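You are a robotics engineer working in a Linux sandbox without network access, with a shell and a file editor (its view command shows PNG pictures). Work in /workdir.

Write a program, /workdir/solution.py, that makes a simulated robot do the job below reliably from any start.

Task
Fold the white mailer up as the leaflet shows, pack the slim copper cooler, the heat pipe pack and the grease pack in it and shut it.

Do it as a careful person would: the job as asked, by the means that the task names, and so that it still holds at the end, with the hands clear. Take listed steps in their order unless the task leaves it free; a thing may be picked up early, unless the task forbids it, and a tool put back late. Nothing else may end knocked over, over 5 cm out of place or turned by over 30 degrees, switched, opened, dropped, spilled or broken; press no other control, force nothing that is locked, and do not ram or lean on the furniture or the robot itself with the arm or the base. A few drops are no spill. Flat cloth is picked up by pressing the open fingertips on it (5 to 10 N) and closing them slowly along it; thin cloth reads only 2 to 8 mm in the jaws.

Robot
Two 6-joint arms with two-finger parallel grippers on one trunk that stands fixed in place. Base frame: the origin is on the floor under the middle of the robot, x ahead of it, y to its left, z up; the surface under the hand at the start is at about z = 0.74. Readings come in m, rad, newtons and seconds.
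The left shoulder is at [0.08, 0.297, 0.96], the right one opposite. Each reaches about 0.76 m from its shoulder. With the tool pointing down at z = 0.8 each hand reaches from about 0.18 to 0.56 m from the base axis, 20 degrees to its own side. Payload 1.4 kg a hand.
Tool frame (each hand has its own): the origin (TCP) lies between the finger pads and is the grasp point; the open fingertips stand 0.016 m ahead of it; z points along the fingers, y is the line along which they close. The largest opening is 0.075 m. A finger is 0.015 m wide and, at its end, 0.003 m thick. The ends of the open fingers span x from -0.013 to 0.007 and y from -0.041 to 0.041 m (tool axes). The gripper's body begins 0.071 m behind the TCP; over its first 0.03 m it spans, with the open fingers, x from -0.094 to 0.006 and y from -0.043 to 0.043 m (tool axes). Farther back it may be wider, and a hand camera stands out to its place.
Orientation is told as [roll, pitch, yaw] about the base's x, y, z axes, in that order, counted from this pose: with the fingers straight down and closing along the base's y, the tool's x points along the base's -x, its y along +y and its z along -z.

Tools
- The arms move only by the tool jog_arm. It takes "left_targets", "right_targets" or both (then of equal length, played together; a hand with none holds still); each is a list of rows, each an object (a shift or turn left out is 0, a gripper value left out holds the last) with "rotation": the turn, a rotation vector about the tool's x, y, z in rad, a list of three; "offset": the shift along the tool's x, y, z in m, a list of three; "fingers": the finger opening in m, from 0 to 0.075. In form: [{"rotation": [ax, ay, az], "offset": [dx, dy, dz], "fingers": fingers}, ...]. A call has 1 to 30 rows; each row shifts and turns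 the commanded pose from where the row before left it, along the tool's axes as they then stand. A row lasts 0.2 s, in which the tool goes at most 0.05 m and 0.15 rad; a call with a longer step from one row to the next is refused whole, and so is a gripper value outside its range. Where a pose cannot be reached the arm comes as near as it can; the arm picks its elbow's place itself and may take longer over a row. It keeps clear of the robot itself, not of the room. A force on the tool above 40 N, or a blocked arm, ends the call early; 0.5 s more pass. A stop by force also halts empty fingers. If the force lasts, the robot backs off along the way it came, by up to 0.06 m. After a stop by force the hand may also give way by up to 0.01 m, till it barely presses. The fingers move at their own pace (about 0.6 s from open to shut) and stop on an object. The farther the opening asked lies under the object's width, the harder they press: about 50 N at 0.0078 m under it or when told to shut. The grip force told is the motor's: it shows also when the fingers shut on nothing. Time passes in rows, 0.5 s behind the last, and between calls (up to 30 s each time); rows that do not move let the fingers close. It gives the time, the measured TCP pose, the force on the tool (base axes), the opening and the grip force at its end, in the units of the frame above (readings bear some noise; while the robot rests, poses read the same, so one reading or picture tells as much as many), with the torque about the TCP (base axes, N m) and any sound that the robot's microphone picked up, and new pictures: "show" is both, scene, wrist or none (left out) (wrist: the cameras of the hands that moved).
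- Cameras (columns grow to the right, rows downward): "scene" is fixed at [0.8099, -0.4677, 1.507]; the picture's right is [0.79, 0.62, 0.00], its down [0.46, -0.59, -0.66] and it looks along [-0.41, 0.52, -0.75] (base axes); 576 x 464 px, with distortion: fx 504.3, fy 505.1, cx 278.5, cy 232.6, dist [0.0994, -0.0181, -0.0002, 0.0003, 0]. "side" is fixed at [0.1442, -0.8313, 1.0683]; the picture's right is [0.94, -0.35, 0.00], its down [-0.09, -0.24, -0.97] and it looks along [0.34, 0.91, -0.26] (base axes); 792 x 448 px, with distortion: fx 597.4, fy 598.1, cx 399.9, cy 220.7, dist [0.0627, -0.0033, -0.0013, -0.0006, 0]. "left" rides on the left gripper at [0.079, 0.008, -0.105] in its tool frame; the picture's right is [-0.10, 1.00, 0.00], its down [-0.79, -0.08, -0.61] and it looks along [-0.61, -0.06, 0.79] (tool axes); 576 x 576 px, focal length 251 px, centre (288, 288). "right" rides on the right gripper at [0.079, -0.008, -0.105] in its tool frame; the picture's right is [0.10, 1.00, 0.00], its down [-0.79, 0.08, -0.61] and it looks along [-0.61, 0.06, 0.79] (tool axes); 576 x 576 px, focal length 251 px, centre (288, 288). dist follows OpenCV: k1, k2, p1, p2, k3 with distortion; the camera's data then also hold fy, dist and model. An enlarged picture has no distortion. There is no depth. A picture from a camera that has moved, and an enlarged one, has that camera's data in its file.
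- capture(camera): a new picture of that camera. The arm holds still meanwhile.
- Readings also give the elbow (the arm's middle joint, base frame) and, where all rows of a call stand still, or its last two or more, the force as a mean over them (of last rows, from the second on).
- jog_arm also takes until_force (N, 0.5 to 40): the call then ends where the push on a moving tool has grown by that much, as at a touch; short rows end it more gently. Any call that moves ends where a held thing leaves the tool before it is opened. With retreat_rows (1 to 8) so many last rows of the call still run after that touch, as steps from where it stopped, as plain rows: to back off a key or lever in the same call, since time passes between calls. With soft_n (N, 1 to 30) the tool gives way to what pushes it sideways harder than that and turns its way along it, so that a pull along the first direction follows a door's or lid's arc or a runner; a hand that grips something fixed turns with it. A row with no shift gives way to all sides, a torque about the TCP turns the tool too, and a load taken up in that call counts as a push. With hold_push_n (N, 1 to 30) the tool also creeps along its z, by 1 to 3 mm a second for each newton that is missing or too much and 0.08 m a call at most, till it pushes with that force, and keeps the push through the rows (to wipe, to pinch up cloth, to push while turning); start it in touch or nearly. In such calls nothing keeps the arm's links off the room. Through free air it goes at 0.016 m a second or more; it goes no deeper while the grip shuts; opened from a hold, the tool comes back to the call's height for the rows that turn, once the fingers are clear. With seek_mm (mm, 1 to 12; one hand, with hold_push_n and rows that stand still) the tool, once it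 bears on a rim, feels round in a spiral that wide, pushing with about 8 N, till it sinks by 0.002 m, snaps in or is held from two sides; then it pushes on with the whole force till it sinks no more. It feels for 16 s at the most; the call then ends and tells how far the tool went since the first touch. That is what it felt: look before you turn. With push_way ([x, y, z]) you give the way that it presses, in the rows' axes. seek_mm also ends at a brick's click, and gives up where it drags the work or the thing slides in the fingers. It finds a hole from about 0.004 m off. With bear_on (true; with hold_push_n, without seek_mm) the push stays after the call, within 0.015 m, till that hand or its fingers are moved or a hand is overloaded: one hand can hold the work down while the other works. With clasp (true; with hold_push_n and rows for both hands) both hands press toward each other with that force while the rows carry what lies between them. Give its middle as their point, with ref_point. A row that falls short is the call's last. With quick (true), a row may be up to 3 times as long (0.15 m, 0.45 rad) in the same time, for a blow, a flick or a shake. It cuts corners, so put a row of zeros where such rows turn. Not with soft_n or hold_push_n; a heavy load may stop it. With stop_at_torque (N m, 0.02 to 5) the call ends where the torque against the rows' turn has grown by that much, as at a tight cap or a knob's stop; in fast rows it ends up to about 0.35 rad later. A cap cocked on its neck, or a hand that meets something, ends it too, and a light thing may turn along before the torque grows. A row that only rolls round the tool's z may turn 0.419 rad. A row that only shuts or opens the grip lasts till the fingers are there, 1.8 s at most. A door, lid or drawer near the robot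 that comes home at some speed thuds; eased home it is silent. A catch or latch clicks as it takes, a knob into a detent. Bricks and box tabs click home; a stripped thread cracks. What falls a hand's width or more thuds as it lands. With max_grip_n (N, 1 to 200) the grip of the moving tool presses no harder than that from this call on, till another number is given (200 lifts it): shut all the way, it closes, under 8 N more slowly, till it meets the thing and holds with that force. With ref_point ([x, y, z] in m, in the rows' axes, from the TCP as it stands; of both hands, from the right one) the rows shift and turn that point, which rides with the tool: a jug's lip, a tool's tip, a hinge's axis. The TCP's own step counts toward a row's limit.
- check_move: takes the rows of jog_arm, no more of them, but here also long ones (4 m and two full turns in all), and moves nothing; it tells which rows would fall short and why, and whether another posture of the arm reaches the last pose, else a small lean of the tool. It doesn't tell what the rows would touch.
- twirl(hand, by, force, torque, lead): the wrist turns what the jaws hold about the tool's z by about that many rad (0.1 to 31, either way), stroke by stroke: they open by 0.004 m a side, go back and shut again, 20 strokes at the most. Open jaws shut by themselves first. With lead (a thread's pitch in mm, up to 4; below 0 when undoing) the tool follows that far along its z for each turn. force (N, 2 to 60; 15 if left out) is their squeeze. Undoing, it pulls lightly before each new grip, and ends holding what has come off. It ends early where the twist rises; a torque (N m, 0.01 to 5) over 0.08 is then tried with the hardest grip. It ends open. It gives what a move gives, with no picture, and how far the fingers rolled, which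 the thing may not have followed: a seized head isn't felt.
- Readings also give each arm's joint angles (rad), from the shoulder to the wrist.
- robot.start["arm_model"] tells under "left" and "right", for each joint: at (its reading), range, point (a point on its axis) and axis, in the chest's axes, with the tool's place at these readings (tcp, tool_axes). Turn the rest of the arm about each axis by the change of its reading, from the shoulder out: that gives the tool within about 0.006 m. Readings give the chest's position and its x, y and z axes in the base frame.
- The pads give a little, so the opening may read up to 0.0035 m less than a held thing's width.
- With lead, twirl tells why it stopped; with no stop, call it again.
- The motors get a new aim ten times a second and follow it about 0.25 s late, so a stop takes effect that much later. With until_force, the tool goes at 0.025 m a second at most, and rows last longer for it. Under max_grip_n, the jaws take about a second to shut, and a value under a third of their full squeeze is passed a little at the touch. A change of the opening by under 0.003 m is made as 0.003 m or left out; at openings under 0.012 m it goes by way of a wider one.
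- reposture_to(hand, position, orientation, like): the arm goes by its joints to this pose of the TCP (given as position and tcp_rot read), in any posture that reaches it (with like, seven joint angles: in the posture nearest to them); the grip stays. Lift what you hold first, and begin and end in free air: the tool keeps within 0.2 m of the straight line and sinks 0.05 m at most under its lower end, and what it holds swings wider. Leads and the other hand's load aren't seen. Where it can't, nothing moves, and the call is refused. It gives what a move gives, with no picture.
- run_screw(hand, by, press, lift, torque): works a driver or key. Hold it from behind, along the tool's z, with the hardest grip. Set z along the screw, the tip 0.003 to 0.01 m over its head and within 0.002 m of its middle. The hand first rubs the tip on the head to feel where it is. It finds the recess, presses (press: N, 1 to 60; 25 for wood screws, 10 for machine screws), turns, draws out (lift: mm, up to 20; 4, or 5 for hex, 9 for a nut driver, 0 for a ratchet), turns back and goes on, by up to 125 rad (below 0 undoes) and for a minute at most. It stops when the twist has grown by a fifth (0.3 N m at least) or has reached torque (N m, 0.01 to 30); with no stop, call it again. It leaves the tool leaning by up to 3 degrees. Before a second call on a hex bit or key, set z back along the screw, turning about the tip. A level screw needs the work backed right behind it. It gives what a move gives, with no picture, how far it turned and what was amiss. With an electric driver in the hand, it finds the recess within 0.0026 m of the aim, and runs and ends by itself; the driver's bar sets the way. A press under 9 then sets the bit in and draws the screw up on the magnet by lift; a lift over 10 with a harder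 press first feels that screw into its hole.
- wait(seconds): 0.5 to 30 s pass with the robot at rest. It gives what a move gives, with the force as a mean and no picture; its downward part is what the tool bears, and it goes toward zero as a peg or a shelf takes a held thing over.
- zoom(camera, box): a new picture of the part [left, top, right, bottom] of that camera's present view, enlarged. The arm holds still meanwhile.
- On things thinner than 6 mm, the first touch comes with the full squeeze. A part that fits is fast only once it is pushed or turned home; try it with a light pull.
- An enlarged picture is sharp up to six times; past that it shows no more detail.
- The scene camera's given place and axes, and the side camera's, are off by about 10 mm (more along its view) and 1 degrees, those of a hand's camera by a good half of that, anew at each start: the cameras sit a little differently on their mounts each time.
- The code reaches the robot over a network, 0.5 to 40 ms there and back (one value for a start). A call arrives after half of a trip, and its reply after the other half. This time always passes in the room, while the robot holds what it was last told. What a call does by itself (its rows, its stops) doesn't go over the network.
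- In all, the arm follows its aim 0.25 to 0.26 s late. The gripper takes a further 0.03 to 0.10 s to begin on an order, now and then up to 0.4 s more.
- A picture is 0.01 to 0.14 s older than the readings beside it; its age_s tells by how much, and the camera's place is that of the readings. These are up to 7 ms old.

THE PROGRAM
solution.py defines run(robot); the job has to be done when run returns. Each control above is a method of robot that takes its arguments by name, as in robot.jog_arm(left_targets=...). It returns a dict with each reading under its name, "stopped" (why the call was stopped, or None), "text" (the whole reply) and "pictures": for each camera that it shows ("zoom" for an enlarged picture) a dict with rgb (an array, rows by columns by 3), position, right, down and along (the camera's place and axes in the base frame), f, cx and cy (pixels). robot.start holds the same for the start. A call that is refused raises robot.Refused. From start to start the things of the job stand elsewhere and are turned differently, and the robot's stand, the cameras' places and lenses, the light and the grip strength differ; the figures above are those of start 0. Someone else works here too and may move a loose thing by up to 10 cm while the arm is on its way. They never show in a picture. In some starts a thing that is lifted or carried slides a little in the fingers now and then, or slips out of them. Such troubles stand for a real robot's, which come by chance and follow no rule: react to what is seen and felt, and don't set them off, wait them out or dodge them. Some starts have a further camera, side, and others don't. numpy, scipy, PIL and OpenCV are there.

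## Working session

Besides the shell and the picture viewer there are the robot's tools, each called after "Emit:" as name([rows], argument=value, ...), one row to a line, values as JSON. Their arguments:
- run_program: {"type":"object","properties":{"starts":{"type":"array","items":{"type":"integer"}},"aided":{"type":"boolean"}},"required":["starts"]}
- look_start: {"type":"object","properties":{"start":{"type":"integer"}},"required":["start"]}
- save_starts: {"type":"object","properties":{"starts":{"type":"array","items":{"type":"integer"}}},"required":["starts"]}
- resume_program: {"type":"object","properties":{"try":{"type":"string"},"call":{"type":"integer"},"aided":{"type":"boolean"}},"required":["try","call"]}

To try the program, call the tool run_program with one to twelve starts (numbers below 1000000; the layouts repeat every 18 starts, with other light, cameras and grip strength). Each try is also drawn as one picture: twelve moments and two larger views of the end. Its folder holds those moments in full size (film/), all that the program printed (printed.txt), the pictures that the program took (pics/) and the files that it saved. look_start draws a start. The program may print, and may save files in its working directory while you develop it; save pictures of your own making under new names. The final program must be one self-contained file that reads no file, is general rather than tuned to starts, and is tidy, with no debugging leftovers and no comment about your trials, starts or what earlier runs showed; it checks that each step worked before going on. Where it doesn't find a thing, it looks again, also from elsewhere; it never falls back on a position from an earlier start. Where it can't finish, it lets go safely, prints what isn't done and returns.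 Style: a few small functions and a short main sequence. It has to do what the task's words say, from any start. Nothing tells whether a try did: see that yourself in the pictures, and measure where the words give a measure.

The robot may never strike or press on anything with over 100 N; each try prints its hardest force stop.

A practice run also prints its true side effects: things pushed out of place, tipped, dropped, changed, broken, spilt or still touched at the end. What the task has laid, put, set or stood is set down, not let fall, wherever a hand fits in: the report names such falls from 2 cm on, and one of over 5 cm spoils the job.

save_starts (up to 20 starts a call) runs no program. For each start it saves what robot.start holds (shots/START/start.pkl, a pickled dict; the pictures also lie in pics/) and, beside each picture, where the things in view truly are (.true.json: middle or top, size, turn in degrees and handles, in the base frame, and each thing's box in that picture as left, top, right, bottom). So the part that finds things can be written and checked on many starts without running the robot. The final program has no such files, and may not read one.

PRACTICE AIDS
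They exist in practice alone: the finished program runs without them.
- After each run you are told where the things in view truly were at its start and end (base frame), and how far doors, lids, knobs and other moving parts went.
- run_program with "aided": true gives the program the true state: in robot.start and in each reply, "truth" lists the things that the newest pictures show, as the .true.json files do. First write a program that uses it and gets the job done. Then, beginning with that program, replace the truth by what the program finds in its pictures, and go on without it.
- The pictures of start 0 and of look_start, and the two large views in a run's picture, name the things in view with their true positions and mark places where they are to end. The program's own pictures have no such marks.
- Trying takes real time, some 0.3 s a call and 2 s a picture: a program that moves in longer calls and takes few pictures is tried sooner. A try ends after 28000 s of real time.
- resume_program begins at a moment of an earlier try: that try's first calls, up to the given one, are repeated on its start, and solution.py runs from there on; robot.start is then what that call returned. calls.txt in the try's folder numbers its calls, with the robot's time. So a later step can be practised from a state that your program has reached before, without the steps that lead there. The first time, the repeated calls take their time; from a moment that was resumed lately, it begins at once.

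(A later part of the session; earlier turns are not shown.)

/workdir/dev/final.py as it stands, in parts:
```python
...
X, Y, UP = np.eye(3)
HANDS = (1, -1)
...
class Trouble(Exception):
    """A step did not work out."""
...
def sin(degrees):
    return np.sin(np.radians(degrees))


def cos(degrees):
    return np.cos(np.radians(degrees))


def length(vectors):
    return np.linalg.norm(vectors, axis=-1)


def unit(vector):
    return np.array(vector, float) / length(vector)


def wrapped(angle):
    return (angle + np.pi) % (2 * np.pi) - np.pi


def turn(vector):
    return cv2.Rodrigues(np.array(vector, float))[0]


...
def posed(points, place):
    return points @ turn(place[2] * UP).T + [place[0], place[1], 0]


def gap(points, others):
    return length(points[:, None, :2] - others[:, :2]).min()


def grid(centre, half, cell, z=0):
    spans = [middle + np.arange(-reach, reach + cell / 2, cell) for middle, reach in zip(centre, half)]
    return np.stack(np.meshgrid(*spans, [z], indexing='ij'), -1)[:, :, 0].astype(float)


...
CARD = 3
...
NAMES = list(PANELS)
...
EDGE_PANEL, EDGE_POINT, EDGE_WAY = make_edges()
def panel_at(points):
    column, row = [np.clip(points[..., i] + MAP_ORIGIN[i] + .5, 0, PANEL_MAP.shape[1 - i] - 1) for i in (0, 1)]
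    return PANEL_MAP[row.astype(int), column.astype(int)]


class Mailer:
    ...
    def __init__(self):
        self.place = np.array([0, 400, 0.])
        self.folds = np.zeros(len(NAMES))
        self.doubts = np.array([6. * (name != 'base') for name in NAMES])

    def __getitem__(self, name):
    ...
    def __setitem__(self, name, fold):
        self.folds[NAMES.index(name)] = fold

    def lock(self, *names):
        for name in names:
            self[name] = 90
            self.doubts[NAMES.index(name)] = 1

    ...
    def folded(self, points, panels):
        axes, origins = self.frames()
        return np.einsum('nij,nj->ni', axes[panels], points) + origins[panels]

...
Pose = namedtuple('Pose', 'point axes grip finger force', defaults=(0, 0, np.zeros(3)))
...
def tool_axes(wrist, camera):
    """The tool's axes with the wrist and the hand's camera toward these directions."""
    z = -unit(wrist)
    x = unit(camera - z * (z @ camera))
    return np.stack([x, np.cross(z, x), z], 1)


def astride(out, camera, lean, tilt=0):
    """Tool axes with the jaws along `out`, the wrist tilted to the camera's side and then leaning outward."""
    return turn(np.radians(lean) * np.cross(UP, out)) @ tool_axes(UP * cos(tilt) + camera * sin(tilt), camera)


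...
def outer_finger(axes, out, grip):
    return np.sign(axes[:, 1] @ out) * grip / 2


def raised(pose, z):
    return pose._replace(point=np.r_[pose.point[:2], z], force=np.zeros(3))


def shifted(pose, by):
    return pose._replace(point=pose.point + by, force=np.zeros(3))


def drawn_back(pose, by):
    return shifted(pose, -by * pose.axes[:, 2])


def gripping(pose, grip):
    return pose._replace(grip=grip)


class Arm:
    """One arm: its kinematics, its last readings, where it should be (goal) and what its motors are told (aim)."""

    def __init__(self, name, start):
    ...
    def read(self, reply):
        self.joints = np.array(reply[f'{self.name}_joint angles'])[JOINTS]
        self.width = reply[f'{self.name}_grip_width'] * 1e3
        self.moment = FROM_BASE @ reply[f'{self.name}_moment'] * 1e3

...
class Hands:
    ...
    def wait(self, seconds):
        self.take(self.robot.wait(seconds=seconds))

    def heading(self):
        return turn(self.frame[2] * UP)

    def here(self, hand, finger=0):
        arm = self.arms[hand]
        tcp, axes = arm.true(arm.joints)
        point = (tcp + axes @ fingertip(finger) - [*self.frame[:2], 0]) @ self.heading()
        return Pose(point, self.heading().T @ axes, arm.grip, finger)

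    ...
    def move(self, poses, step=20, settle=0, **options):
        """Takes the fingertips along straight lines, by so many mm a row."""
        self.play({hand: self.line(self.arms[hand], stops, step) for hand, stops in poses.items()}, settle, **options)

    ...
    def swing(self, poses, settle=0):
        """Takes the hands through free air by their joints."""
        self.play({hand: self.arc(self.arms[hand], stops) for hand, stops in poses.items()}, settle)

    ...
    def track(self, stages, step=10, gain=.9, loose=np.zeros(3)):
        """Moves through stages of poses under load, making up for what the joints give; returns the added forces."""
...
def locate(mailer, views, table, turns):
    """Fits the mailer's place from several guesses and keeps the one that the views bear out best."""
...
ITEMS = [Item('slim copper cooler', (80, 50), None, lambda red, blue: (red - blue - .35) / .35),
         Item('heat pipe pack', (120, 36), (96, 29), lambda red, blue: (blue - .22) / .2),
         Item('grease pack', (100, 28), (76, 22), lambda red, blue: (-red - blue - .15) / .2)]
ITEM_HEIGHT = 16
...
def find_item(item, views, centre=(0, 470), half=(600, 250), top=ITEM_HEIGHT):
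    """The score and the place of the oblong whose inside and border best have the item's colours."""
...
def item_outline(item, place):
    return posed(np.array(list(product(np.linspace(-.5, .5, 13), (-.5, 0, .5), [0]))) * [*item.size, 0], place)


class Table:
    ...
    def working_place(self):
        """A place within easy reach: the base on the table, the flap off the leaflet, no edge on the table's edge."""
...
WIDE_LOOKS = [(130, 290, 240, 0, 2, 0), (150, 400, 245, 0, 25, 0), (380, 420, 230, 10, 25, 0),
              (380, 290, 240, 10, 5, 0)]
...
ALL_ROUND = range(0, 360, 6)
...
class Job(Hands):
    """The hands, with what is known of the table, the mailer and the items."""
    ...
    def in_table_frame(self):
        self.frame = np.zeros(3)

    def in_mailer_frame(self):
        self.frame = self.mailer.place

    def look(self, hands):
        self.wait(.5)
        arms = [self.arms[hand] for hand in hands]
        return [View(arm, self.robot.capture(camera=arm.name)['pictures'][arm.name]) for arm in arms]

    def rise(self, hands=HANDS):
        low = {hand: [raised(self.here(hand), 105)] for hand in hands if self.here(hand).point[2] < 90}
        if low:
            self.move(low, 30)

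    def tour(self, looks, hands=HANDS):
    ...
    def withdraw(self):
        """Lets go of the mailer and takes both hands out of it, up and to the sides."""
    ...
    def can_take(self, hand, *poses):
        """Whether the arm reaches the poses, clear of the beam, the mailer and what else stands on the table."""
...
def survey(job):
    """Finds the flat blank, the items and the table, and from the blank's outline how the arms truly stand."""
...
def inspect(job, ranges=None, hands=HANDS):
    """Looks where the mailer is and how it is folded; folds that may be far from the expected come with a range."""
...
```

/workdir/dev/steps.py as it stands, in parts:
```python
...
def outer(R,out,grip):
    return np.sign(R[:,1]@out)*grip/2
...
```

```bash
cd /workdir; cat dev/core.py | sed -n 95,192p; ls runs | tail -12; ls runs/$(ls runs | tail -1); nproc; free -g
```

```text
        return best
    def rows(s,path):
        """Rows that lead the joints through the path, each aimed past its dead band."""
        rows=[]; p0,R0=s.chain(s.aim)[:2]
        for q,bend,grip in path:
            s.side=np.clip(s.side+(q+bend-s.goal-s.bend)/0.003,-1,1); s.goal,s.bend=q,bend; s.aim=q+bend+PLAY*s.side
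            p,R=s.chain(s.aim)[:2]; rows.append((R0.T@(p-p0)/1e3,turn_of(R0.T@R),grip)); p0,R0=p,R
        return rows
    def correction(s):
        error=s.goal-s.q; lead=s.aim-s.q; p0,R0=s.chain(s.aim)[:2]
        s.aim=np.where(abs(error)<0.0015,s.q+0.7*lead,np.where(error*lead>0,s.aim+error,s.goal+0.85*PLAY*np.sign(error)))
        p,R=s.chain(s.aim)[:2]
        return [(R0.T@(p-p0)/1e3,turn_of(R0.T@R),None)]

class Trouble(Exception): pass

class Hands:
    """Moves the two arms (keys 1: right, -1: left) through poses given in the mailer's frame, in mm."""
    def __init__(s,robot,start):
        s.robot=robot; s.arm={1:Arm('right',start),-1:Arm('left',start)}; s.place=np.zeros(3); s.heard=''
    def wait(s,seconds):
        s.take(s.robot.wait(seconds=seconds))
    def frame(s):
        return turn([0,0,s.place[2]]),np.r_[s.place[:2],0]
    def tip(s,h,finger=0):
        M,o=s.frame(); p,R=s.arm[h].true(); return M.T@(p+R@[1,finger,16]-o)
    def take(s,reply):
        for a in s.arm.values(): a.read(reply)
        s.reply=reply; s.heard+=str(reply.get('heard') or ''); return reply
    def send(s,rows,**options):
        parts=[max(1,*[int(np.ceil(max(np.linalg.norm(o)/0.048,np.linalg.norm(r)/0.145))) for o,r,_ in step]) for step in zip(*rows.values())]
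        calls={}
        for h,steps in rows.items():
            out=calls[s.arm[h].name+'_targets']=[]
            for (o,r,grip),n in zip(steps,parts):
                for i in range(n):
                    out.append({'offset':(turn(r*i/n).T@o/n).tolist(),'rotation':(r/n).tolist()})
                    if grip is not None and grip!=s.arm[h].grip: out[-1]['fingers']=grip/1e3; s.arm[h].grip=grip
        for i in range(0,sum(parts),30):
            chunk={k:v[i:i+30] for k,v in calls.items()}
            text=s.robot.check_move(**chunk)['text']
            if 'every row' not in text: raise Trouble(text[:200])
            if s.take(s.robot.jog_arm(**chunk,**options))['stopped']:
                print('   STOPPED',s.reply['stopped'])
                for h in rows: s.arm[h].rebase()
                return False
        return True
    def play(s,paths,settle,**options):
        n=max(map(len,paths.values()))+1; paths={h:path+path[-1:]*(n-len(path)) for h,path in paths.items()}
        while not s.send({h:s.arm[h].rows(path) for h,path in paths.items()},**options):
            if 'left the tool' not in s.reply['stopped']: raise Trouble(s.reply['stopped'])
            done=np.argmin(sum(np.linalg.norm([q-s.arm[h].q for q,_,_ in path],axis=1) for h,path in paths.items()))
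            paths={h:path[min(done+1,len(path)-1):] for h,path in paths.items()}
        for _ in range(settle):
            if any(np.linalg.norm(s.arm[h].true()[0]-s.arm[h].true(s.arm[h].goal)[0])>0.8 for h in paths):
                s.send({h:s.arm[h].correction() for h in paths})
    def target(s,pose):
        M,o=s.frame(); R=M@pose.axes; return o+M@np.array(pose.point,float)-R@tip_of(pose),R
    def line(s,h,poses,step):
        a=s.arm[h]; q=a.goal; p0,R0=a.true(q); path=[]
        for pose in poses:
            p1,R1=s.target(pose); tip=tip_of(pose); f0,a.push=a.push,s.frame()[0]@pose.force
            t0,t1=p0+R0@tip,p1+R1@tip; d=turn_of(R0.T@R1)
            n=max(1,int(np.ceil(max(np.linalg.norm(t1-t0)/step,np.linalg.norm(a.push-f0)/6,np.linalg.norm(d)/min(0.12,step/150)))))
            for i in range(1,n+1):
                R=R0@turn(d*i/n); q,miss=a.solve(t0+(t1-t0)*i/n-R@tip,R,q)
                path.append((q,a.levers(q,tip)@(f0+(a.push-f0)*i/n)/STIFFNESS,pose.grip))
            if miss>1: print('   UNREACHABLE',h,np.round(pose.point),round(miss,1),np.degrees(q).round())
            p0,R0=p1,R1
        return path
    def move(s,poses,step=20,settle=0,**options):
        """Straight lines of the fingertip; poses maps each moving hand to a list."""
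        return s.play({h:s.line(h,p,step) for h,p in poses.items()},settle,**options)
    def swing(s,poses,settle=0):
        """Free-air travel, linear in the joints."""
        paths={}
        for h,stops in poses.items():
            a=s.arm[h]; q0=a.goal; paths[h]=[]
            for pose in stops:
                q1,miss=a.posture(*s.target(pose))
                if miss>1: print('   UNREACHABLE',h,np.round(pose.point),round(miss,1),np.degrees(q1).round())
                (p0,R0),(p1,R1)=a.true(q0),a.true(q1)
                n=1+int(max(np.linalg.norm(p1-p0)/38,np.linalg.norm(turn_of(R0.T@R1))/0.125,abs(q1-q0).max()/0.13))
                paths[h]+=[(q0+(q1-q0)*i/n,np.zeros(6),pose.grip) for i in range(1,n+1)]; q0=q1; a.push=np.zeros(3)
        return s.play(paths,settle)
    def lacking(s,h,pose,loose):
        """The further force that would bring the fingertip to its place, but for the loose direction."""
        a=s.arm[h]; keep=np.eye(3)-np.outer(loose,loose); J=a.levers(a.q,tip_of(pose))@s.frame()[0]@keep
        return np.linalg.solve(J.T@(J/STIFFNESS[:,None])+1.5*np.eye(3),keep@(pose.point-s.tip(h,pose.finger)))
    def track(s,stages,step=10,gain=0.9,after=None,loose=np.zeros(3)):
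        """Moves through stages of poses under load, making up for what the soft joints give."""
        extra={h:np.zeros(3) for h in(1,-1)}
        for stage in stages:
            s.move({h:[p._replace(force=p.force+extra[h]) for p in poses] for h,poses in stage.items()},step)
            for h,poses in stage.items(): extra[h]=np.clip(extra[h]+gain*s.lacking(h,poses[-1],UP if poses[-1].force[2]<-PRESS else loose),-8,8)
            if after: after(extra)
        return extra
PRESS=7.9
080_start2
080_start3
081_start2
082_start2
083_start2
084_start2
085_start4
086_start4
087_start2
088_start11
089_start11
090_start3
calls.txt
e02.png
e03.png
e04.png
e05.png
e06.png
e07.png
e08.png
e09.png
e10.png
e11.png
e12.png
film
film.png
mark_r2.pkl
n01_inspect.pkl
n13_inspect.pkl
out.txt
pics
printed.txt
solution.py
start.pkl
2
               total        used        free      shared  buff/cache   available
Mem:               3           0           3           0           0           3
Swap:              0           0           0
```

```bash
cd /workdir/dev; cp final.py final_half.py; python - <<'E'
s=open('final.py').read()
s=s.replace('''        self.doubts = np.array([6. * (name != 'base') for name in NAMES])
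''','''        self.doubts = np.array([.7 * (name != 'base') for name in NAMES])
''')
s=s.replace('''        self.folds[NAMES.index(name)] = fold

''','''        self.folds[NAMES.index(name)], self.doubts[NAMES.index(name)] = fold, 6

''')
s=s.replace('''def gripping(pose, grip):
    return pose._replace(grip=grip)
''','''def gripping(pose, grip):
    return pose._replace(grip=grip)


def pushing(pose, force):
    return pose._replace(force=force)
''')
s=s.replace('''def grid(centre, half, cell, z=0):''','''def legs(stops, stride):
    """For each leg from one stop to the next, evenly spaced values that end at that stop."""
    return [np.linspace(a, b, 2 + int(abs(np.subtract(b, a)).max() / stride))[1:] for a, b in zip(stops, stops[1:])]


def grid(centre, half, cell, z=0):''')
s+='''

# ------------------------------------------------------------------------------------------------- sliding the blank

BLANK_MIDDLE = 45 * Y
PRESS_POINTS = np.array([[side * x, y, 2.] for side in HANDS for x, y in (
    (205, 0), (130, 0), (115, -88), (115, 88), (50, -92), (50, 0), (55, 130), (105, 182), (50, 200), (35, 265))])


def about(middle, angle):
    """The blank's place when its middle is at this point."""
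    return np.r_[(middle - posed(BLANK_MIDDLE, [0, 0, angle]))[:2], angle]


def between(start, end, share):
    middle = posed(BLANK_MIDDLE, start) * (1 - share) + posed(BLANK_MIDDLE, end) * share
    return about(middle, start[2] + share * wrapped(end[2] - start[2]))


def travel(start, end):
    return length(posed(EDGE_POINT, start) - posed(EDGE_POINT, end)).max()


def sweep(places):
    return np.vstack([posed(EDGE_POINT, between(start, end, share)) for start, end in zip(places, places[1:])
                      for share in np.linspace(0, 1, 2 + int(travel(start, end) / 12))[1:]])


def route(table, start, goal):
    """The places that the blank passes: it is turned at a spot where that keeps it off the leaflet."""
    if abs(wrapped(start[2])) < .15:
        return [start, goal]
    for back in range(0, 70, 5):
        spot = posed(BLANK_MIDDLE, goal) - back * Y
        turning = [about(spot, start[2]), about(spot, 0)]
        if table.room(sweep(turning)).min() > 30 or spot[1] < table.edge + 90:
            break
    direct = [start, turning[1]]
    return (direct if table.room(sweep(direct)).min() > 30 else [start] + turning) + [goal]


def pressing(job, hand, point):
    """Shut fingertips on the point, leaning the more the farther it is from the shoulder."""
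    inward = (job.arms[hand].pivots[0] - point) * [1, 1, 0]
    lean, inward = np.interp(length(inward), [380, 580], [5, 38]), unit(inward)
    return Pose(point, tool_axes(UP * cos(lean) + inward * sin(lean), turn(hand * 1.05 * UP) @ inward))


def stroke(job, tracks, press):
    """Presses each hand on the first point of its track and draws what lies under it along the track."""
    paths = {hand: [pressing(job, hand, point) for point in track] for hand, track in tracks.items()}
    job.swing({hand: [raised(path[0], 70)] for hand, path in paths.items()})
    job.move({hand: [shifted(path[0], 7 * UP)] for hand, path in paths.items()}, settle=1)
    job.move({hand: [path[0], pushing(path[0], -press * UP)] for hand, path in paths.items()}, 8)
    job.move({hand: [pushing(b, press * (unit(b.point - a.point + 1e-6) / 2 - UP)) for a, b in zip(path, path[1:])]
              for hand, path in paths.items()}, 8)
    ends = {hand: shifted(path[-1], (job.here(hand).point - path[-1].point) * (X + Y)) for hand, path in paths.items()}
    job.move({hand: [pushing(end, -press * UP), end, raised(end, 60)] for hand, end in ends.items()}, 15)


def press_tracks(job, places):
    """The tracks of the widest pair of flat points on the blank that the hands can follow through these places."""
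    def suits(hand, track):
        points = track[0], track[-1], track[0] + 70 * UP, track[-1] + 60 * UP
        return (track[:, 1].min() > max(job.table.edge + 20, 250) and (hand * track[:, 0]).min() > -70
                and job.can_take(hand, *[pressing(job, hand, point) for point in points]))

    def merit(pair):
        return length(pair[0][0] - pair[1][0]) - .3 * sum(abs(track[:, 1].mean() - 380) for track in pair)

    flat = PRESS_POINTS[job.mailer.folded(PRESS_POINTS, panel_at(PRESS_POINTS))[:, 2] < 6]
    tracks = np.stack([posed(flat, place) for place in places], 1)
    pairs = [(right, left) for right, left in product(*[[t for t in tracks if suits(hand, t)] for hand in HANDS])
             if (right - left)[:, 0].min() > 120 and length(right[0] - left[0]) > 225]
    return dict(zip(HANDS, max(pairs, key=merit))) if pairs else None


def stroke_toward(job, aim):
    now = job.mailer.place.copy()
    for reach in (150, 90, 50):
        share = min(reach, travel(now, aim) + min(8, travel(now, aim) / 2)) / travel(now, aim)
        tracks = press_tracks(job, [between(now, aim, part) for part in np.linspace(0, share, 6)])
        if tracks:
            stroke(job, tracks, 8)
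            job.mailer.place[:] = between(now, aim, min(share, 1))
            return
    raise Trouble('the mailer is out of reach')


def is_in_place(job, slack):
    off = job.mailer.place - job.work_place
    return (abs(np.r_[off[:2], np.degrees(wrapped(off[2]))]) < slack).all()


def slide_into_place(job):
    """Slides the blank, stroke by stroke, to the working place."""
    job.in_table_frame()
    for count in range(24):
        if is_in_place(job, np.array([12, 4, 2]) * max(1, count / 10)):
            return
        clear_way(job)
        *by_way_of, goal = route(job.table, job.mailer.place, job.work_place)[1:]
        stroke_toward(job, next((place for place in by_way_of if travel(job.mailer.place, place) > 25), goal))
        locate(job.mailer, job.tour(WIDE_LOOKS[:1]), job.table, ALL_ROUND)
    raise Trouble('the mailer would not slide into place')


def arrange(job):
    survey(job)
    job.work_place = job.table.working_place()
    slide_into_place(job)
    survey(job)
    job.in_mailer_frame()


# --------------------------------------------------------------------------------------------------------- the items

def holding(place, lean, grip=0, floor=0):
    """The jaws across an item that lies at the place, with the wrist leaning along it."""
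    way = turn(place[2] * UP) @ X
    return Pose(np.r_[place[:2], floor + 3 + lean / 12], tool_axes(UP * cos(lean) + way * sin(lean), way), grip)


def resting(hand):
    return Pose(np.array([hand * 270, 340, 150.]), astride(hand * X, -Y, 10))


def holds(job, hand, item):
    return abs(job.arms[hand].width - item.size[1] + 1) < 4


def seek(job, item):
    job.items[item] = find_item(item, job.tour(WIDE_LOOKS))[1]


def choose_grasp(job, item):
    """The hand, its lean and its pose for taking the item, if there are any."""
    place = job.items[item]
    for lean, hand, flip in product((20, 12, 27), sorted(HANDS, key=lambda hand: -hand * place[0]), (0, np.pi)):
        pose = holding(place + flip * UP, lean, min(75, item.size[1] + 24))
        if hand * place[0] > -60 and job.can_take(hand, pose, shifted(pose, 8 * Y), raised(pose, 110)):
            return hand, lean, pose


def draw_nearer(job, item):
    """Slides an item that no hand can take toward a spot where one can."""
    top = np.r_[job.items[item][:2], ITEM_HEIGHT - 1]
    hand = 1 if top[0] > 0 else -1
    way = np.array([hand * 340, 430, top[2]]) - top
    job.swing({-hand: [resting(-hand)]})
    stroke(job, {hand: [top + unit(way) * min(90, length(way)) * share for share in (0, .1, .5, 1)]}, 5)


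def lies_still(job, hand, item, pose):
    """Brings the hand right over the item and tells whether that is still there."""
    expected, at = job.items[item], job.here(hand).point
    if length((at - pose.point)[:2]) > 25 or at[2] > 60:
        job.rise()
        job.swing({hand: [raised(pose, 110)], -hand: [resting(-hand)]})
    job.move({hand: [raised(pose, 30)]}, settle=1)
    score, job.items[item] = find_item(item, job.look([hand]), expected[:2], (110, 110))
    if score < .25:
        seek(job, item)
    off = job.items[item] - expected
    return score >= .25 and length(off[:2]) < 5 and abs(wrapped(2 * off[2])) < .2


def lift(job, hand, item, pose):
    """Grips the item and lifts it; tells whether it came along."""
    pose = pose._replace(point=np.r_[job.items[item][:2], pose.point[2]])
    job.move({hand: [pose]}, 10, settle=1)
    job.move({hand: [gripping(pose, 0)] * 6}, max_grip_n=12)
    if holds(job, hand, item):
        job.move({hand: [gripping(raised(pose, 80), 0)]})
    if holds(job, hand, item):
        return True
    job.move({hand: [gripping(job.here(hand), 75)] * 3 + [gripping(raised(pose, 80), 75)]}, max_grip_n=200)
    seek(job, item)
    return False


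def pick(job, item):
    """Takes the item up from the table; gives the hand and its lean."""
    job.in_table_frame()
    for _ in range(10):
        grasp = choose_grasp(job, item)
        if not grasp:
            draw_nearer(job, item)
            seek(job, item)
            continue
        hand, lean, pose = grasp
        if lies_still(job, hand, item, pose) and lift(job, hand, item, pose):
            return hand, lean
    raise Trouble(f'the {item.name} could not be picked up')


def set_down(job, hand, item, pose, height):
    """Lowers the item from the height onto the pose and lets go; tells whether it was still held."""
    job.track([{hand: [raised(pose, z)]} for z in (height - 10, pose.point[2] + 25, pose.point[2] + 8)], 12)
    held, free = holds(job, hand, item), gripping(pose, item.size[1] + 12)
    if held:
        job.move({hand: [shifted(pose, -4 * UP)]}, 12)
    job.move({hand: [free] * 3 * held + [raised(free, height)]}, 25, max_grip_n=200)
    return held


def spare_place(job, item, hand, lean, swept):
    """A place for the item that the hand reaches, away from the swept points and from everything else."""
    others = [swept] + [item_outline(other, place) for other, place in job.items.items() if other != item]
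    for x, y, angle in product((400, 440, 480, 360), (430, 480, 380, 530, 330), (-90, -60, -120)):
        place = np.array([hand * x, y, np.radians(angle)])
        outline, pose = item_outline(item, place), holding(place, lean)
        if (min(gap(outline, other) for other in others) > 55 and job.table.room(outline).min() > 40
                and outline[:, 1].min() > job.table.edge + 30 and job.can_take(hand, pose, raised(pose, 110))):
            return place
    return job.items[item]


def clear_way(job):
    """Sets aside the items that the blank would run into, or that lie where the hands will work."""
    swept = sweep(route(job.table, job.mailer.place, job.work_place))[::3]
    start, end = posed(EDGE_POINT, job.mailer.place), posed(EDGE_POINT, job.work_place)
    for item, _ in product(ITEMS, range(3)):
        outline = item_outline(item, job.items[item])
        if gap(outline, swept) < min(25, gap(outline, start) - 3) or gap(outline, end) < 40:
            hand, lean = pick(job, item)
            job.items[item] = spare_place(job, item, hand, lean, swept)
            pose = holding(job.items[item], lean)
            job.swing({hand: [raised(pose, 70)]})
            if not set_down(job, hand, item, pose, 70):
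                seek(job, item)


def is_packed(job, hand, item, floor):
    """Looks into the box for the item."""
    job.move({hand: [gripping(holding(np.array([0, 0, np.pi * (hand < 0)]), 12, floor=120), 75)]}, 30)
    score, place = find_item(item, job.look([hand]), job.mailer.place[:2], (45, 35), floor + ITEM_HEIGHT)
    return score > .35


def pack(job, item):
    """Lays the item in the middle of the box, on those that came before it."""
    floor = CARD + ITEM_HEIGHT * ITEMS.index(item)
    for _ in range(4):
        hand, lean = pick(job, item)
        job.in_mailer_frame()
        inside = holding(np.array([0, 0, np.pi * (hand < 0)]), lean, floor=floor)
        beside = inside._replace(point=np.array([hand * 220, -10, 125]))
        job.swing({hand: [beside]})
        job.move({hand: [raised(inside, 110)]}, 30)
        set_down(job, hand, item, inside, 110)
        packed = is_packed(job, hand, item, floor)
        job.move({hand: [gripping(beside, 75)]}, 30)
        if packed:
            return
        seek(job, item)
    raise Trouble(f'the {item.name} did not get into the box')


# ----------------------------------------------------------------------------------------- the front wall and the ears

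PRISED = 6
UPRIGHT = 75
ANY_FOLD = range(0, 111, 10)


def work_at(job, name, enough, action, ranges=None):
    """Repeats the action until the panel is seen to be folded far enough."""
    for _ in range(5):
        try:
            action()
        except Trouble:
            job.withdraw()
        inspect(job, ranges or {name: ANY_FOLD})
        if job.mailer['back'] < 10 and not is_in_place(job, [30, 14, 8]):
            slide_into_place(job)
            job.in_mailer_frame()
            inspect(job)
        if job.mailer[name] >= enough:
            return
    raise Trouble('the card would not stay folded')


def aside(hand):
    return Pose(np.array([hand * 270, -20, 130.]), astride(hand * X, -Y, 10))


def on_base(hand, x, y, lean, tilt, press=12):
    return Pose(np.array([hand * x, y, 2.]), astride(hand * X, -Y, lean, tilt), force=-press * UP)


def prise(job, hand, name, hinge, out, camera, width, tilt=0, depth=18, roll=30, dwell=.5):
    """Bends a flat panel up a little, so that a fingertip gets under it.

    One fingertip presses at the crease, the other catches the free edge, and the hand rolls over the first one.
    """
    def over_edge(lean, z, grip=width - 3):
        axes = astride(out, camera, lean, tilt)
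        point = hinge + (width + 4) * out + z * UP + (z < 0) * tilt / 5 * camera
        return Pose(point, axes, grip, outer_finger(axes, out, width - 3))

    arm, crease, lean = job.arms[hand], job.heading() @ np.cross(UP, out), 5
    job.swing({hand: [over_edge(lean, 60)], -hand: [aside(-hand)]})
    job.move({hand: [over_edge(lean, 8)]}, settle=2)
    job.move({hand: [over_edge(lean, -depth)]}, 5)
    moment = arm.moment
    if posed(hinge + (width + 2) * out, job.mailer.place)[1] > job.table.edge:
        for lean in np.arange(2.8, -3, -.6):
            job.move({hand: [over_edge(lean, -depth)]}, 6)
            if (arm.moment - moment) @ crease > 7 * (width - 3):
                break
    pinch = over_edge(lean, -depth, width - 28)
    job.move({hand: [pinch]}, max_grip_n=10)
    pin = shifted(raised(job.here(hand, -np.sign(pinch.finger) * arm.width / 2), 1 - depth), tilt / 5 * camera)
    rolled = [pin._replace(axes=astride(out, camera, -angle, tilt)) for angle in range(0, roll + 1, 2)]
    job.move({hand: rolled}, 6)
    job.wait(dwell)
    held = arm.width > pinch.grip + 3
    loose = raised(rolled[-1], job.here(hand, pin.finger).point[2] + 1 if held else 7)
    job.move({hand: [loose, loose, gripping(loose, width), gripping(shifted(loose, 3 * UP), width)]}, 24)
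    job.move({hand: [raised(loose, z)._replace(grip=width, axes=astride(out, camera, lean, tilt))
                     for z, lean in ((40, -20), (105, 0))]}, 30, max_grip_n=200)
    job.mailer[name] = 12 * held


def overfold(job, hand, behind, stops, hold, away, height=60):
    """Pushes a panel so far past its right angle that it springs back to it, while the other hand holds the base.

    behind(angle) is the fingertip's pose behind the panel; from there it goes to the pose `away`, and up.
    """
    start = behind(stops[0])
    job.swing({hand: [raised(start, height)], -hand: [raised(hold, height)]})
    job.move({hand: [shifted(start, 8 * UP)], -hand: [raised(hold, 8)]}, settle=1)
    job.move({hand: [start], -hand: [raised(hold, 0), hold]}, 8)
    hold = hold._replace(point=job.here(-hand).point)
    extra = job.track([{hand: [behind(angle) for angle in leg], -hand: [hold]} for leg in legs(stops, 12)])[hand]
    job.wait(4)
    back = [behind(angle) for angle in np.linspace(stops[-1] - 10, 95, 5)] + [away]
    job.move({hand: [pushing(pose, .7 * max(0, 1 - i / 4) * (pose.force + extra)) for i, pose in enumerate(back)]}, 14)
    job.move({hand: [raised(away, 110)], -hand: [raised(hold, 2), raised(hold, height)]})


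def fold_back_ear(job, side):
    name, hinge, out = ('back ear', side), np.array([side * 90, 76, 0]), side * X

    def behind(angle):
        reach = 68.7 if angle < 5 else 45.7 if angle < 15 else 40.7 * cos(angle)
        point = hinge + reach * out + (3.5 if angle < 15 else 1.5 + 40.7 * sin(angle)) * UP
        force = (UP * cos(angle) - out * sin(angle)) * np.interp(angle, [10, 30], [0, 1.5])
        return Pose(point, astride(out, -Y, 40, 10), force=force)

    def action():
        if job.mailer[name] < PRISED:
            prise(job, side, name, hinge, out, -Y, 52.7, tilt=15)
        else:
            overfold(job, side, behind, [0, 10, 90, 152, 154], on_base(-side, 25, 35, 15, 15), behind(62))
            job.mailer[name] = 90

    work_at(job, name, UPRIGHT, action)


def loosen_side(job, side):
    name = 'inner', side
    work_at(job, name, PRISED, lambda: prise(job, side, name, side * 168.2 * X, side * X, -Y, 66.3))


def fold_front_wall(job):
    def behind(angle):
        room = np.interp(job.mailer.place[1], [340, 360], [0, 1])
        lean = np.interp(angle, [13, 45], [4 + 11 * room, 22 + 6 * room])
        axes = astride(-Y, X, lean, np.interp(angle, [13, 100], [18, 28]))
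        if angle < 5:
            reach, z = 69.5, 4.5
        elif angle < 66:
            reach = 67.5 * cos(angle) - 15 * sin(lean) - np.interp(angle, [13, 35], [4, 7])
            z = max(4.5, 1.5 + 67.5 * sin(angle) - 15 * cos(lean))
        else:
            reach, z = 52 * cos(angle + 3), 1.5 + 52 * sin(angle + 3)
        force = (Y * sin(angle) + UP * cos(angle)) * np.interp(angle, [15, 40], [0, 3.5])
        return Pose(np.array([55, -56.5 - reach, z]), axes, 75, outer_finger(axes, -Y, 75), force)

    def action():
        if job.mailer['front'] < PRISED:
            prise(job, 1, 'front', np.array([70, -56.5, 0]), -Y, X, 67.5, depth=15, roll=34, dwell=4)
        else:
            stops = [0, 15, 24, 36, 50, 68, 90, 110, 128, 140, 150, 154]
            overfold(job, 1, behind, stops, on_base(-1, 22, 22, 22, 3, 16), behind(62))
            job.mailer['front'], job.mailer['front ear', 1], job.mailer['front ear', -1] = 88, -35, -35

    work_at(job, 'front', UPRIGHT, action)


def fold_front_ear(job, side):
    def behind(angle):
        angles = [-60, -45, -10, 30, 60, 90, 120, 150]
        x = np.interp(angle, angles, [146, 122, 127, 125, 109, 90, 70, 52])
        y = np.interp(angle, angles, [-104, -101, -72, -44, -28, -22, -20, -28])
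        axes = astride(side * X, -Y, np.interp(angle, [-45, 30], [44, 52]), np.interp(angle, [-45, 0, 150], [-18, -8, 4]))
        force = (Y * cos(angle) - side * X * sin(angle)) * np.interp(angle, [-30, 0], [0, 1.2])
        return Pose(np.array([side * x, y, 15]), axes, force=force)

    def action():
        away = shifted(behind(90), side * 28 * X)
        overfold(job, side, behind, [-60, -45, 60, 120, 148, 150], on_base(-side, 35, 0, 12, 3), away, 110)
        job.mailer[name] = 88

    name = 'front ear', side
    work_at(job, name, 60, action, {name: range(-40, 41, 20)})


# ----------------------------------------------------------------------------------------- the back wall and the sides

def pinch(job, hand, pose):
    """Shuts the jaws on card."""
    job.move({hand: [gripping(pose, 0)] * 3})
    if not 1 < job.arms[hand].width < 5:
        raise Trouble('the jaws missed the card')


def on_back_ear(side, angle, slant, grip=0, press=0):
    """The jaws on a back ear, with the back wall at the angle; slant is the tool's angle to the wall's normal."""
    along, off = np.interp(slant, [-20, 50], [36, 32]), np.interp(slant, [-20, 50], [30, 28])
    y, z = along * cos(angle) - off * sin(angle), along * sin(angle) + off * cos(angle)
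    return Pose(np.array([side * 90, 56.5 + y, 1.5 + z]), astride(side * X, -Y, 0, angle - slant), grip, 0, -press * UP)


def let_go(job, hand, pose, by):
    job.move({hand: [gripping(shifted(pose, 0), 26)] * 3 + [gripping(drawn_back(pose, by), 26)]})


def raise_back_wall(job):
    """Lifts the back wall by its ears, hand over hand; the left hand is left holding it."""
    holder, angle = None, max(0, job.mailer['back'])
    job.swing({hand: [raised(drawn_back(on_back_ear(hand, *stand, 26), 45), 130)]
               for hand, stand in ((-1, (0, -9)), (1, (28, 20)))})
    for hand, end, slant in ((-1, 28, -9), (1, 60, 20), (-1, 86, 44)):
        if angle > end - 5 and end < 86:
            continue
        start = on_back_ear(hand, angle, slant, 26)
        job.move({hand: [drawn_back(start, 45)]}, settle=1)
        job.move({hand: [start]}, 12, settle=1)
        pinch(job, hand, start)
        if holder:
            job.move({-hand: [holder] * 3 + [drawn_back(holder, 50)], hand: [on_back_ear(hand, angle, slant, 0, 4)]})
        job.move({hand: [on_back_ear(hand, now, slant, 0, 4) for now in np.linspace(angle, end, 5)]}, 10)
        holder = on_back_ear(hand, end, slant, 26)
        angle = job.mailer['back'] = end
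    job.move({-1: [on_back_ear(-1, 86, 44, 0, 8)]})


def rolling(side, x, z, lean, grip, push_out=0, push_up=0):
    """The inner fingertip's pose while a side wall is rolled over the ears."""
    axes = astride(side * X, -Y, lean, np.interp(z, [5, 60], [12, 24]) if x > 150 else 24)
    force = np.array([side * push_out, 0, push_up])
    return Pose(np.array([side * x, -8, z]), axes, grip, -outer_finger(axes, side * X, grip), force)


def swinging_up(side, angle):
    """The fingertip under the inner wall, with the outer wall at the angle."""
    reach = np.interp(angle, [0, 20, 60, 100], [135, 131, 126, 121])
    lean, grip = np.interp(angle, [0, 40], [50, 44]), round(np.interp(angle, [55, 95], [0, 70]))
    return rolling(side, 93.3 + reach * cos(angle), 3.5 + reach * sin(angle), lean, grip,
                   -.9 * sin(angle), .9 * cos(angle))


def bending_over(side, angle):
    """The fingertip behind the inner wall, which is bent by the angle over the top of the ears."""
    reach, lean = np.interp(angle, [40, 90], [52, 29]), np.interp(angle, [20, 90, 130], [44, 40, 28])
    x, z = 93.3 - reach * sin(angle) - 1.5 * cos(angle), 69.5 + reach * cos(angle) + 1.5 * sin(angle)
    grip = round(np.interp(angle, [40, 80], [70, 35]) if angle < 80 else max(28, (94.8 - x) / cos(lean)))
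    return rolling(side, x, z, lean, grip, -115 / reach * cos(min(angle, 90)), -115 / reach * sin(angle))


def bending_down(side, angle):
    """The fingertip on the inner wall, which hangs by the angle into the box; the other finger is behind the outer."""
    reach, lean = np.interp(angle, [48, 66], [23, 62]), np.interp(angle, [48, 60, 70], [28, 14, 2])
    x, z = 86.4 - reach * cos(angle) - 1.5 * sin(angle), 68.7 - reach * sin(angle) + 1.5 * cos(angle)
    return rolling(side, x, z, lean, round((94.8 - x) / cos(lean)), 0, -110 / reach * cos(angle))


def on_side(side, z, grip=0, press=0):
    return rolling(side, 89.9, z, 0, grip, 0, -press)._replace(finger=0)


def seat(job, side):
    """Squeezes a rolled side wall together and presses it down, so that its tabs click into the base."""
    job.move({side: [on_side(side, 10)] * 3}, 6)
    job.move({side: [on_side(side, 10)] * 3}, 6, max_grip_n=6)
    job.move({side: [on_side(side, 6, 0, 12)] * 2}, 6)
    free = on_side(side, 10, 26)
    job.move({side: [on_side(side, 10), free, free, drawn_back(free, 85)]}, max_grip_n=200)
    top = Pose(np.array([side * 87, -20, 72]), astride(side * X, -Y, 0, 20))
    job.move({side: [raised(top, 85)] * 3}, settle=1)
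    job.move({side: [top, pushing(top, -17 * UP)]}, 6)
    job.move({side: [top, raised(top, 90)]})


def roll_side(job, side):
    """Swings a side wall up, rolls it over the two ears and locks it in the base."""
    inspect(job, hands=[side])
    start, job.clicks = rolling(side, 250, 3.5, 50, 0), 0
    job.swing({side: [raised(start, 70)]})
    job.move({side: [raised(start, 10)]}, settle=1)
    job.move({side: [start, swinging_up(side, 0)]}, 8)
    job.move({side: [swinging_up(side, angle) for angle in np.linspace(0, 98, 16)[1:]]}, 14)
    job.move({side: [bending_over(side, angle) for angle in np.linspace(8, 130, 13)[1:]]}, 10)
    job.move({side: [bending_down(side, angle) for angle in np.linspace(48, 70, 9)[1:]]}, 10)
    for _ in range(3):
        seat(job, side)
        if job.clicks >= 2:
            job.mailer.lock(*[(name, side) for name in ('outer', 'top', 'inner', 'front ear', 'back ear')])
            return
        job.move({side: [drawn_back(on_side(side, 10, 40), 85)]}, settle=1)
        job.move({side: [on_side(side, 10, 40)]}, 12)
    raise Trouble('the side wall did not click home')


def fold_right_side(job):
    raise_back_wall(job)
    roll_side(job, 1)


def fold_left_side(job):
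    wall = on_side(1, 25, 28)
    job.move({1: [drawn_back(wall, 62)]}, settle=1)
    job.move({1: [wall]}, 12)
    job.move({1: [on_side(1, 25)] * 3 + [on_side(1, 25, 0, 7)]})
    let_go(job, -1, on_back_ear(-1, 86, 44), 70)
    roll_side(job, -1)
    job.move({1: [on_side(1, 25)]})
    let_go(job, 1, wall, 85)
    inspect(job)


# ----------------------------------------------------------------------------------------------------------- the lid

LID_HINGE = np.array([0, 59, 69.5])
LID_LENGTH = 109.5
LID_AND_FLAP = {'lid': range(-60, 93, 8), 'flap': range(0, 111, 12)}
# The way in which the lid comes down: its fold, the flap's fold, the finger's gap from the flap and its push.
TUCK = [(-20, 72, 3, 1), (5, 88, 0, 2), (24, 100, 0, 2.5), (36, 108, 0, 3.5), (46, 112, 0, 3.5), (58, 112, 0, 3),
        (70, 108, 0, 2)]


def along(fold):
    """The direction of a panel that is folded so far forward from the upright."""
    return UP * cos(fold) - Y * sin(fold)


def on_rim(side, x=80, lean=55):
    return Pose(np.array([side * x, -12, 72.]), astride(side * X, -Y, lean, 15), force=-16 * UP)


def hold_rim(job, hand, rim, others=()):
    """Presses the box down by a side wall, while the other hand goes through its poses."""
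    over = raised(rim, 90)
    job.swing({hand: [drawn_back(over, 70), over], **({-hand: others} if others else {})}, settle=1)
    job.move({hand: [raised(rim, 72), rim]}, 8)


def leave_rim(job, hand, rim):
    job.move({hand: [raised(rim, 74), drawn_back(raised(rim, 84), 10), drawn_back(raised(rim, 90), 70)]}, 25)


def on_wing(side, fold, grip=0, lid=4):
    out = side * X * cos(fold) + along(lid + 90) * sin(fold)
    point = LID_HINGE + side * 82 * X + 68 * along(lid) + 43 * out
    return Pose(point, tool_axes(along(lid) * cos(29) + out * sin(29), out), grip)


def fold_wing(job, side):
    def action():
        fold, rim = max(0, job.mailer[name]), on_rim(-side)
        start, free = on_wing(side, fold, 36, job.mailer['lid']), on_wing(side, 90, 30)
        hold_rim(job, -side, rim, [drawn_back(start, 110), drawn_back(start, 45)])
        job.move({side: [drawn_back(start, 45)]}, settle=1)
        job.move({side: [start]}, 12)
        pinch(job, side, start)
        job.move({side: [on_wing(side, now) for now in np.linspace(fold, 150, 16)]}, 14)
        job.wait(4)
        job.move({side: [on_wing(side, now) for now in np.linspace(150, 90, 7)]}, 20)
        job.move({side: [free, free, drawn_back(free, 50)]}, 25)
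        job.mailer[name], job.mailer['lid'] = 86, 4
        job.swing({side: [drawn_back(on_wing(side, 20, 30), 110)]})
        leave_rim(job, -side, rim)

    name = 'wing', side
    work_at(job, name, 70, action)


def on_flap(lid, flap, grip=0):
    """The left hand's jaws on the flap."""
    way = along(lid + flap)
    point = LID_HINGE - 45 * X + LID_LENGTH * along(lid) + 38 * way
    return Pose(point, tool_axes(way * cos(30) - X * sin(30), -X - way), grip)


def fold_flap(job):
    """Creases the flap, which leaves the lid leaning back, out of the way of the packing."""
    def bend(stops, step):
        job.move({-1: [on_flap(*folds) for leg in legs(stops, 12) for folds in leg]}, step)

    def action():
        lid, flap = job.mailer['lid'], job.mailer['flap']
        start, free = on_flap(lid, flap, 44), on_flap(-44, 59, 44)
        hold_rim(job, 1, on_rim(1))
        job.swing({-1: [shifted(start, [-110, -35, 25]), drawn_back(start, 45)]}, settle=1)
        job.move({-1: [start]}, 12)
        pinch(job, -1, start)
        bend([(lid, flap), (lid, flap + 25), (-80, 105)], 14)
        job.wait(4)
        bend([(-80, 105), (-44, 59)], 20)
        job.move({-1: [free, free, drawn_back(free, 45), shifted(free, [-120, -60, 40])]}, 25)
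        job.mailer['lid'], job.mailer['flap'] = -42, 58
        leave_rim(job, 1, on_rim(1))

    work_at(job, 'flap', 45, action, LID_AND_FLAP)


def hooking(lid, flap, gap=0, push=0, slack=0):
    """One fingertip of the right hand on the flap's outside; once the lid is on its way down, the other on the lid."""
    axes, edge = astride(-Y, X, 26, 25), LID_HINGE - 20 * X + LID_LENGTH * along(lid)
    point = edge + 35 * along(lid + flap) - (1.5 + gap) * along(lid + flap + 90)
    outside = along(max(lid, 26) - 90)
    span = (edge + 1.5 * outside - point) @ outside / (along(-64) @ outside)
    grip = min(75, round(np.interp(lid, [-42, 0, 26], [10, span + 12, span]) + slack))
    on_flap_force = push * along(lid + 180 + np.interp(flap, [58, 90], [-32, 0]))
    on_lid_force = (gap == 0) * np.interp(lid, [25, 38, 52], [0, 1.5, 3.5]) * along(lid + 90)
    return Pose(point, axes, grip, outer_finger(axes, -Y, grip), on_flap_force + on_lid_force)


def on_lid(lid, grip=70, lean=8, press=0, gap=0):
    axes, point = astride(-Y, X, lean, 25), LID_HINGE - 20 * X + 80 * along(lid) - (3 + gap) * along(lid + 90)
    return Pose(point, axes, grip, -outer_finger(axes, -Y, grip), press * along(lid + 90))


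def shut(job):
    """Brings the lid down with the flap bent in behind the front wall, and presses it home."""
    def action():
        lid, flap, rim = job.mailer['lid'], job.mailer['flap'], on_rim(-1, 88.5, 40)
        start = hooking(lid, flap, 24, 0, 20 * (lid > 0))
        hold_rim(job, -1, rim, [shifted(drawn_back(start, 45), [120, -30, 20]), drawn_back(start, 45)])
        job.move({1: [start]}, 12, settle=1)
        stops = [(lid, flap, 10, 0)] + [stop for stop in TUCK if stop[0] > min(lid + 4, 40)]
        poses = [hooking(*stand) for a, b in zip(stops, stops[1:]) for stand in np.linspace(a, b, 4)[1:]]
        poses += [on_lid(72, poses[-1].grip + 12, 22, 4), on_lid(75, 70, 14, 4), on_lid(82, press=4)]
        job.track([{1: [pose]} for pose in poses], gain=.8, loose=X)
        leave_rim(job, -1, rim)
        job.move({1: [on_lid(92, press=9)]}, 6)
        job.wait(8)
        job.move({1: [on_lid(90, gap=height) for height in (0, 30, 150)]}, 15)
        job.mailer['lid'], job.mailer['flap'] = 90, 90

    inspect(job)
    work_at(job, 'lid', 86, action, LID_AND_FLAP)


# ----------------------------------------------------------------------------------------------------------- the job

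STEPS = [('bring the blank within reach', arrange),
         ('fold the right back ear', fold_back_ear, 1),
         ('fold the left back ear', fold_back_ear, -1),
         ('loosen the right side', loosen_side, 1),
         ('loosen the left side', loosen_side, -1),
         ('fold the front wall', fold_front_wall),
         ('fold the right front ear', fold_front_ear, 1),
         ('fold the left front ear', fold_front_ear, -1),
         ('fold the back wall and the right side', fold_right_side),
         ('fold the left side', fold_left_side),
         ('fold the right wing', fold_wing, 1),
         ('fold the left wing', fold_wing, -1),
         ('fold the flap', fold_flap),
         *[(f'pack the {item.name}', pack, item) for item in ITEMS],
         ('shut the lid', shut)]


def run(robot):
    job = Job(robot)
    for number, (_, step, *arguments) in enumerate(STEPS):
        try:
            step(job, *arguments)
        except (Trouble, robot.Refused) as trouble:
            print(f'Gave up: {trouble}. Not done: {", ".join(name for name, *_ in STEPS[number:])}.')
            job.withdraw()
            return
'''
open('final.py','w').write(s)
E
python -c "import final; print(len(final.STEPS))"; awk 'length>120{print FILENAME": "FNR}' final.py; python -m pyflakes final.py 2>&1 | head; wc -l final.py
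```

```text
17
final.py: 1257
python3.13: No module named pyflakes
1544 final.py
```

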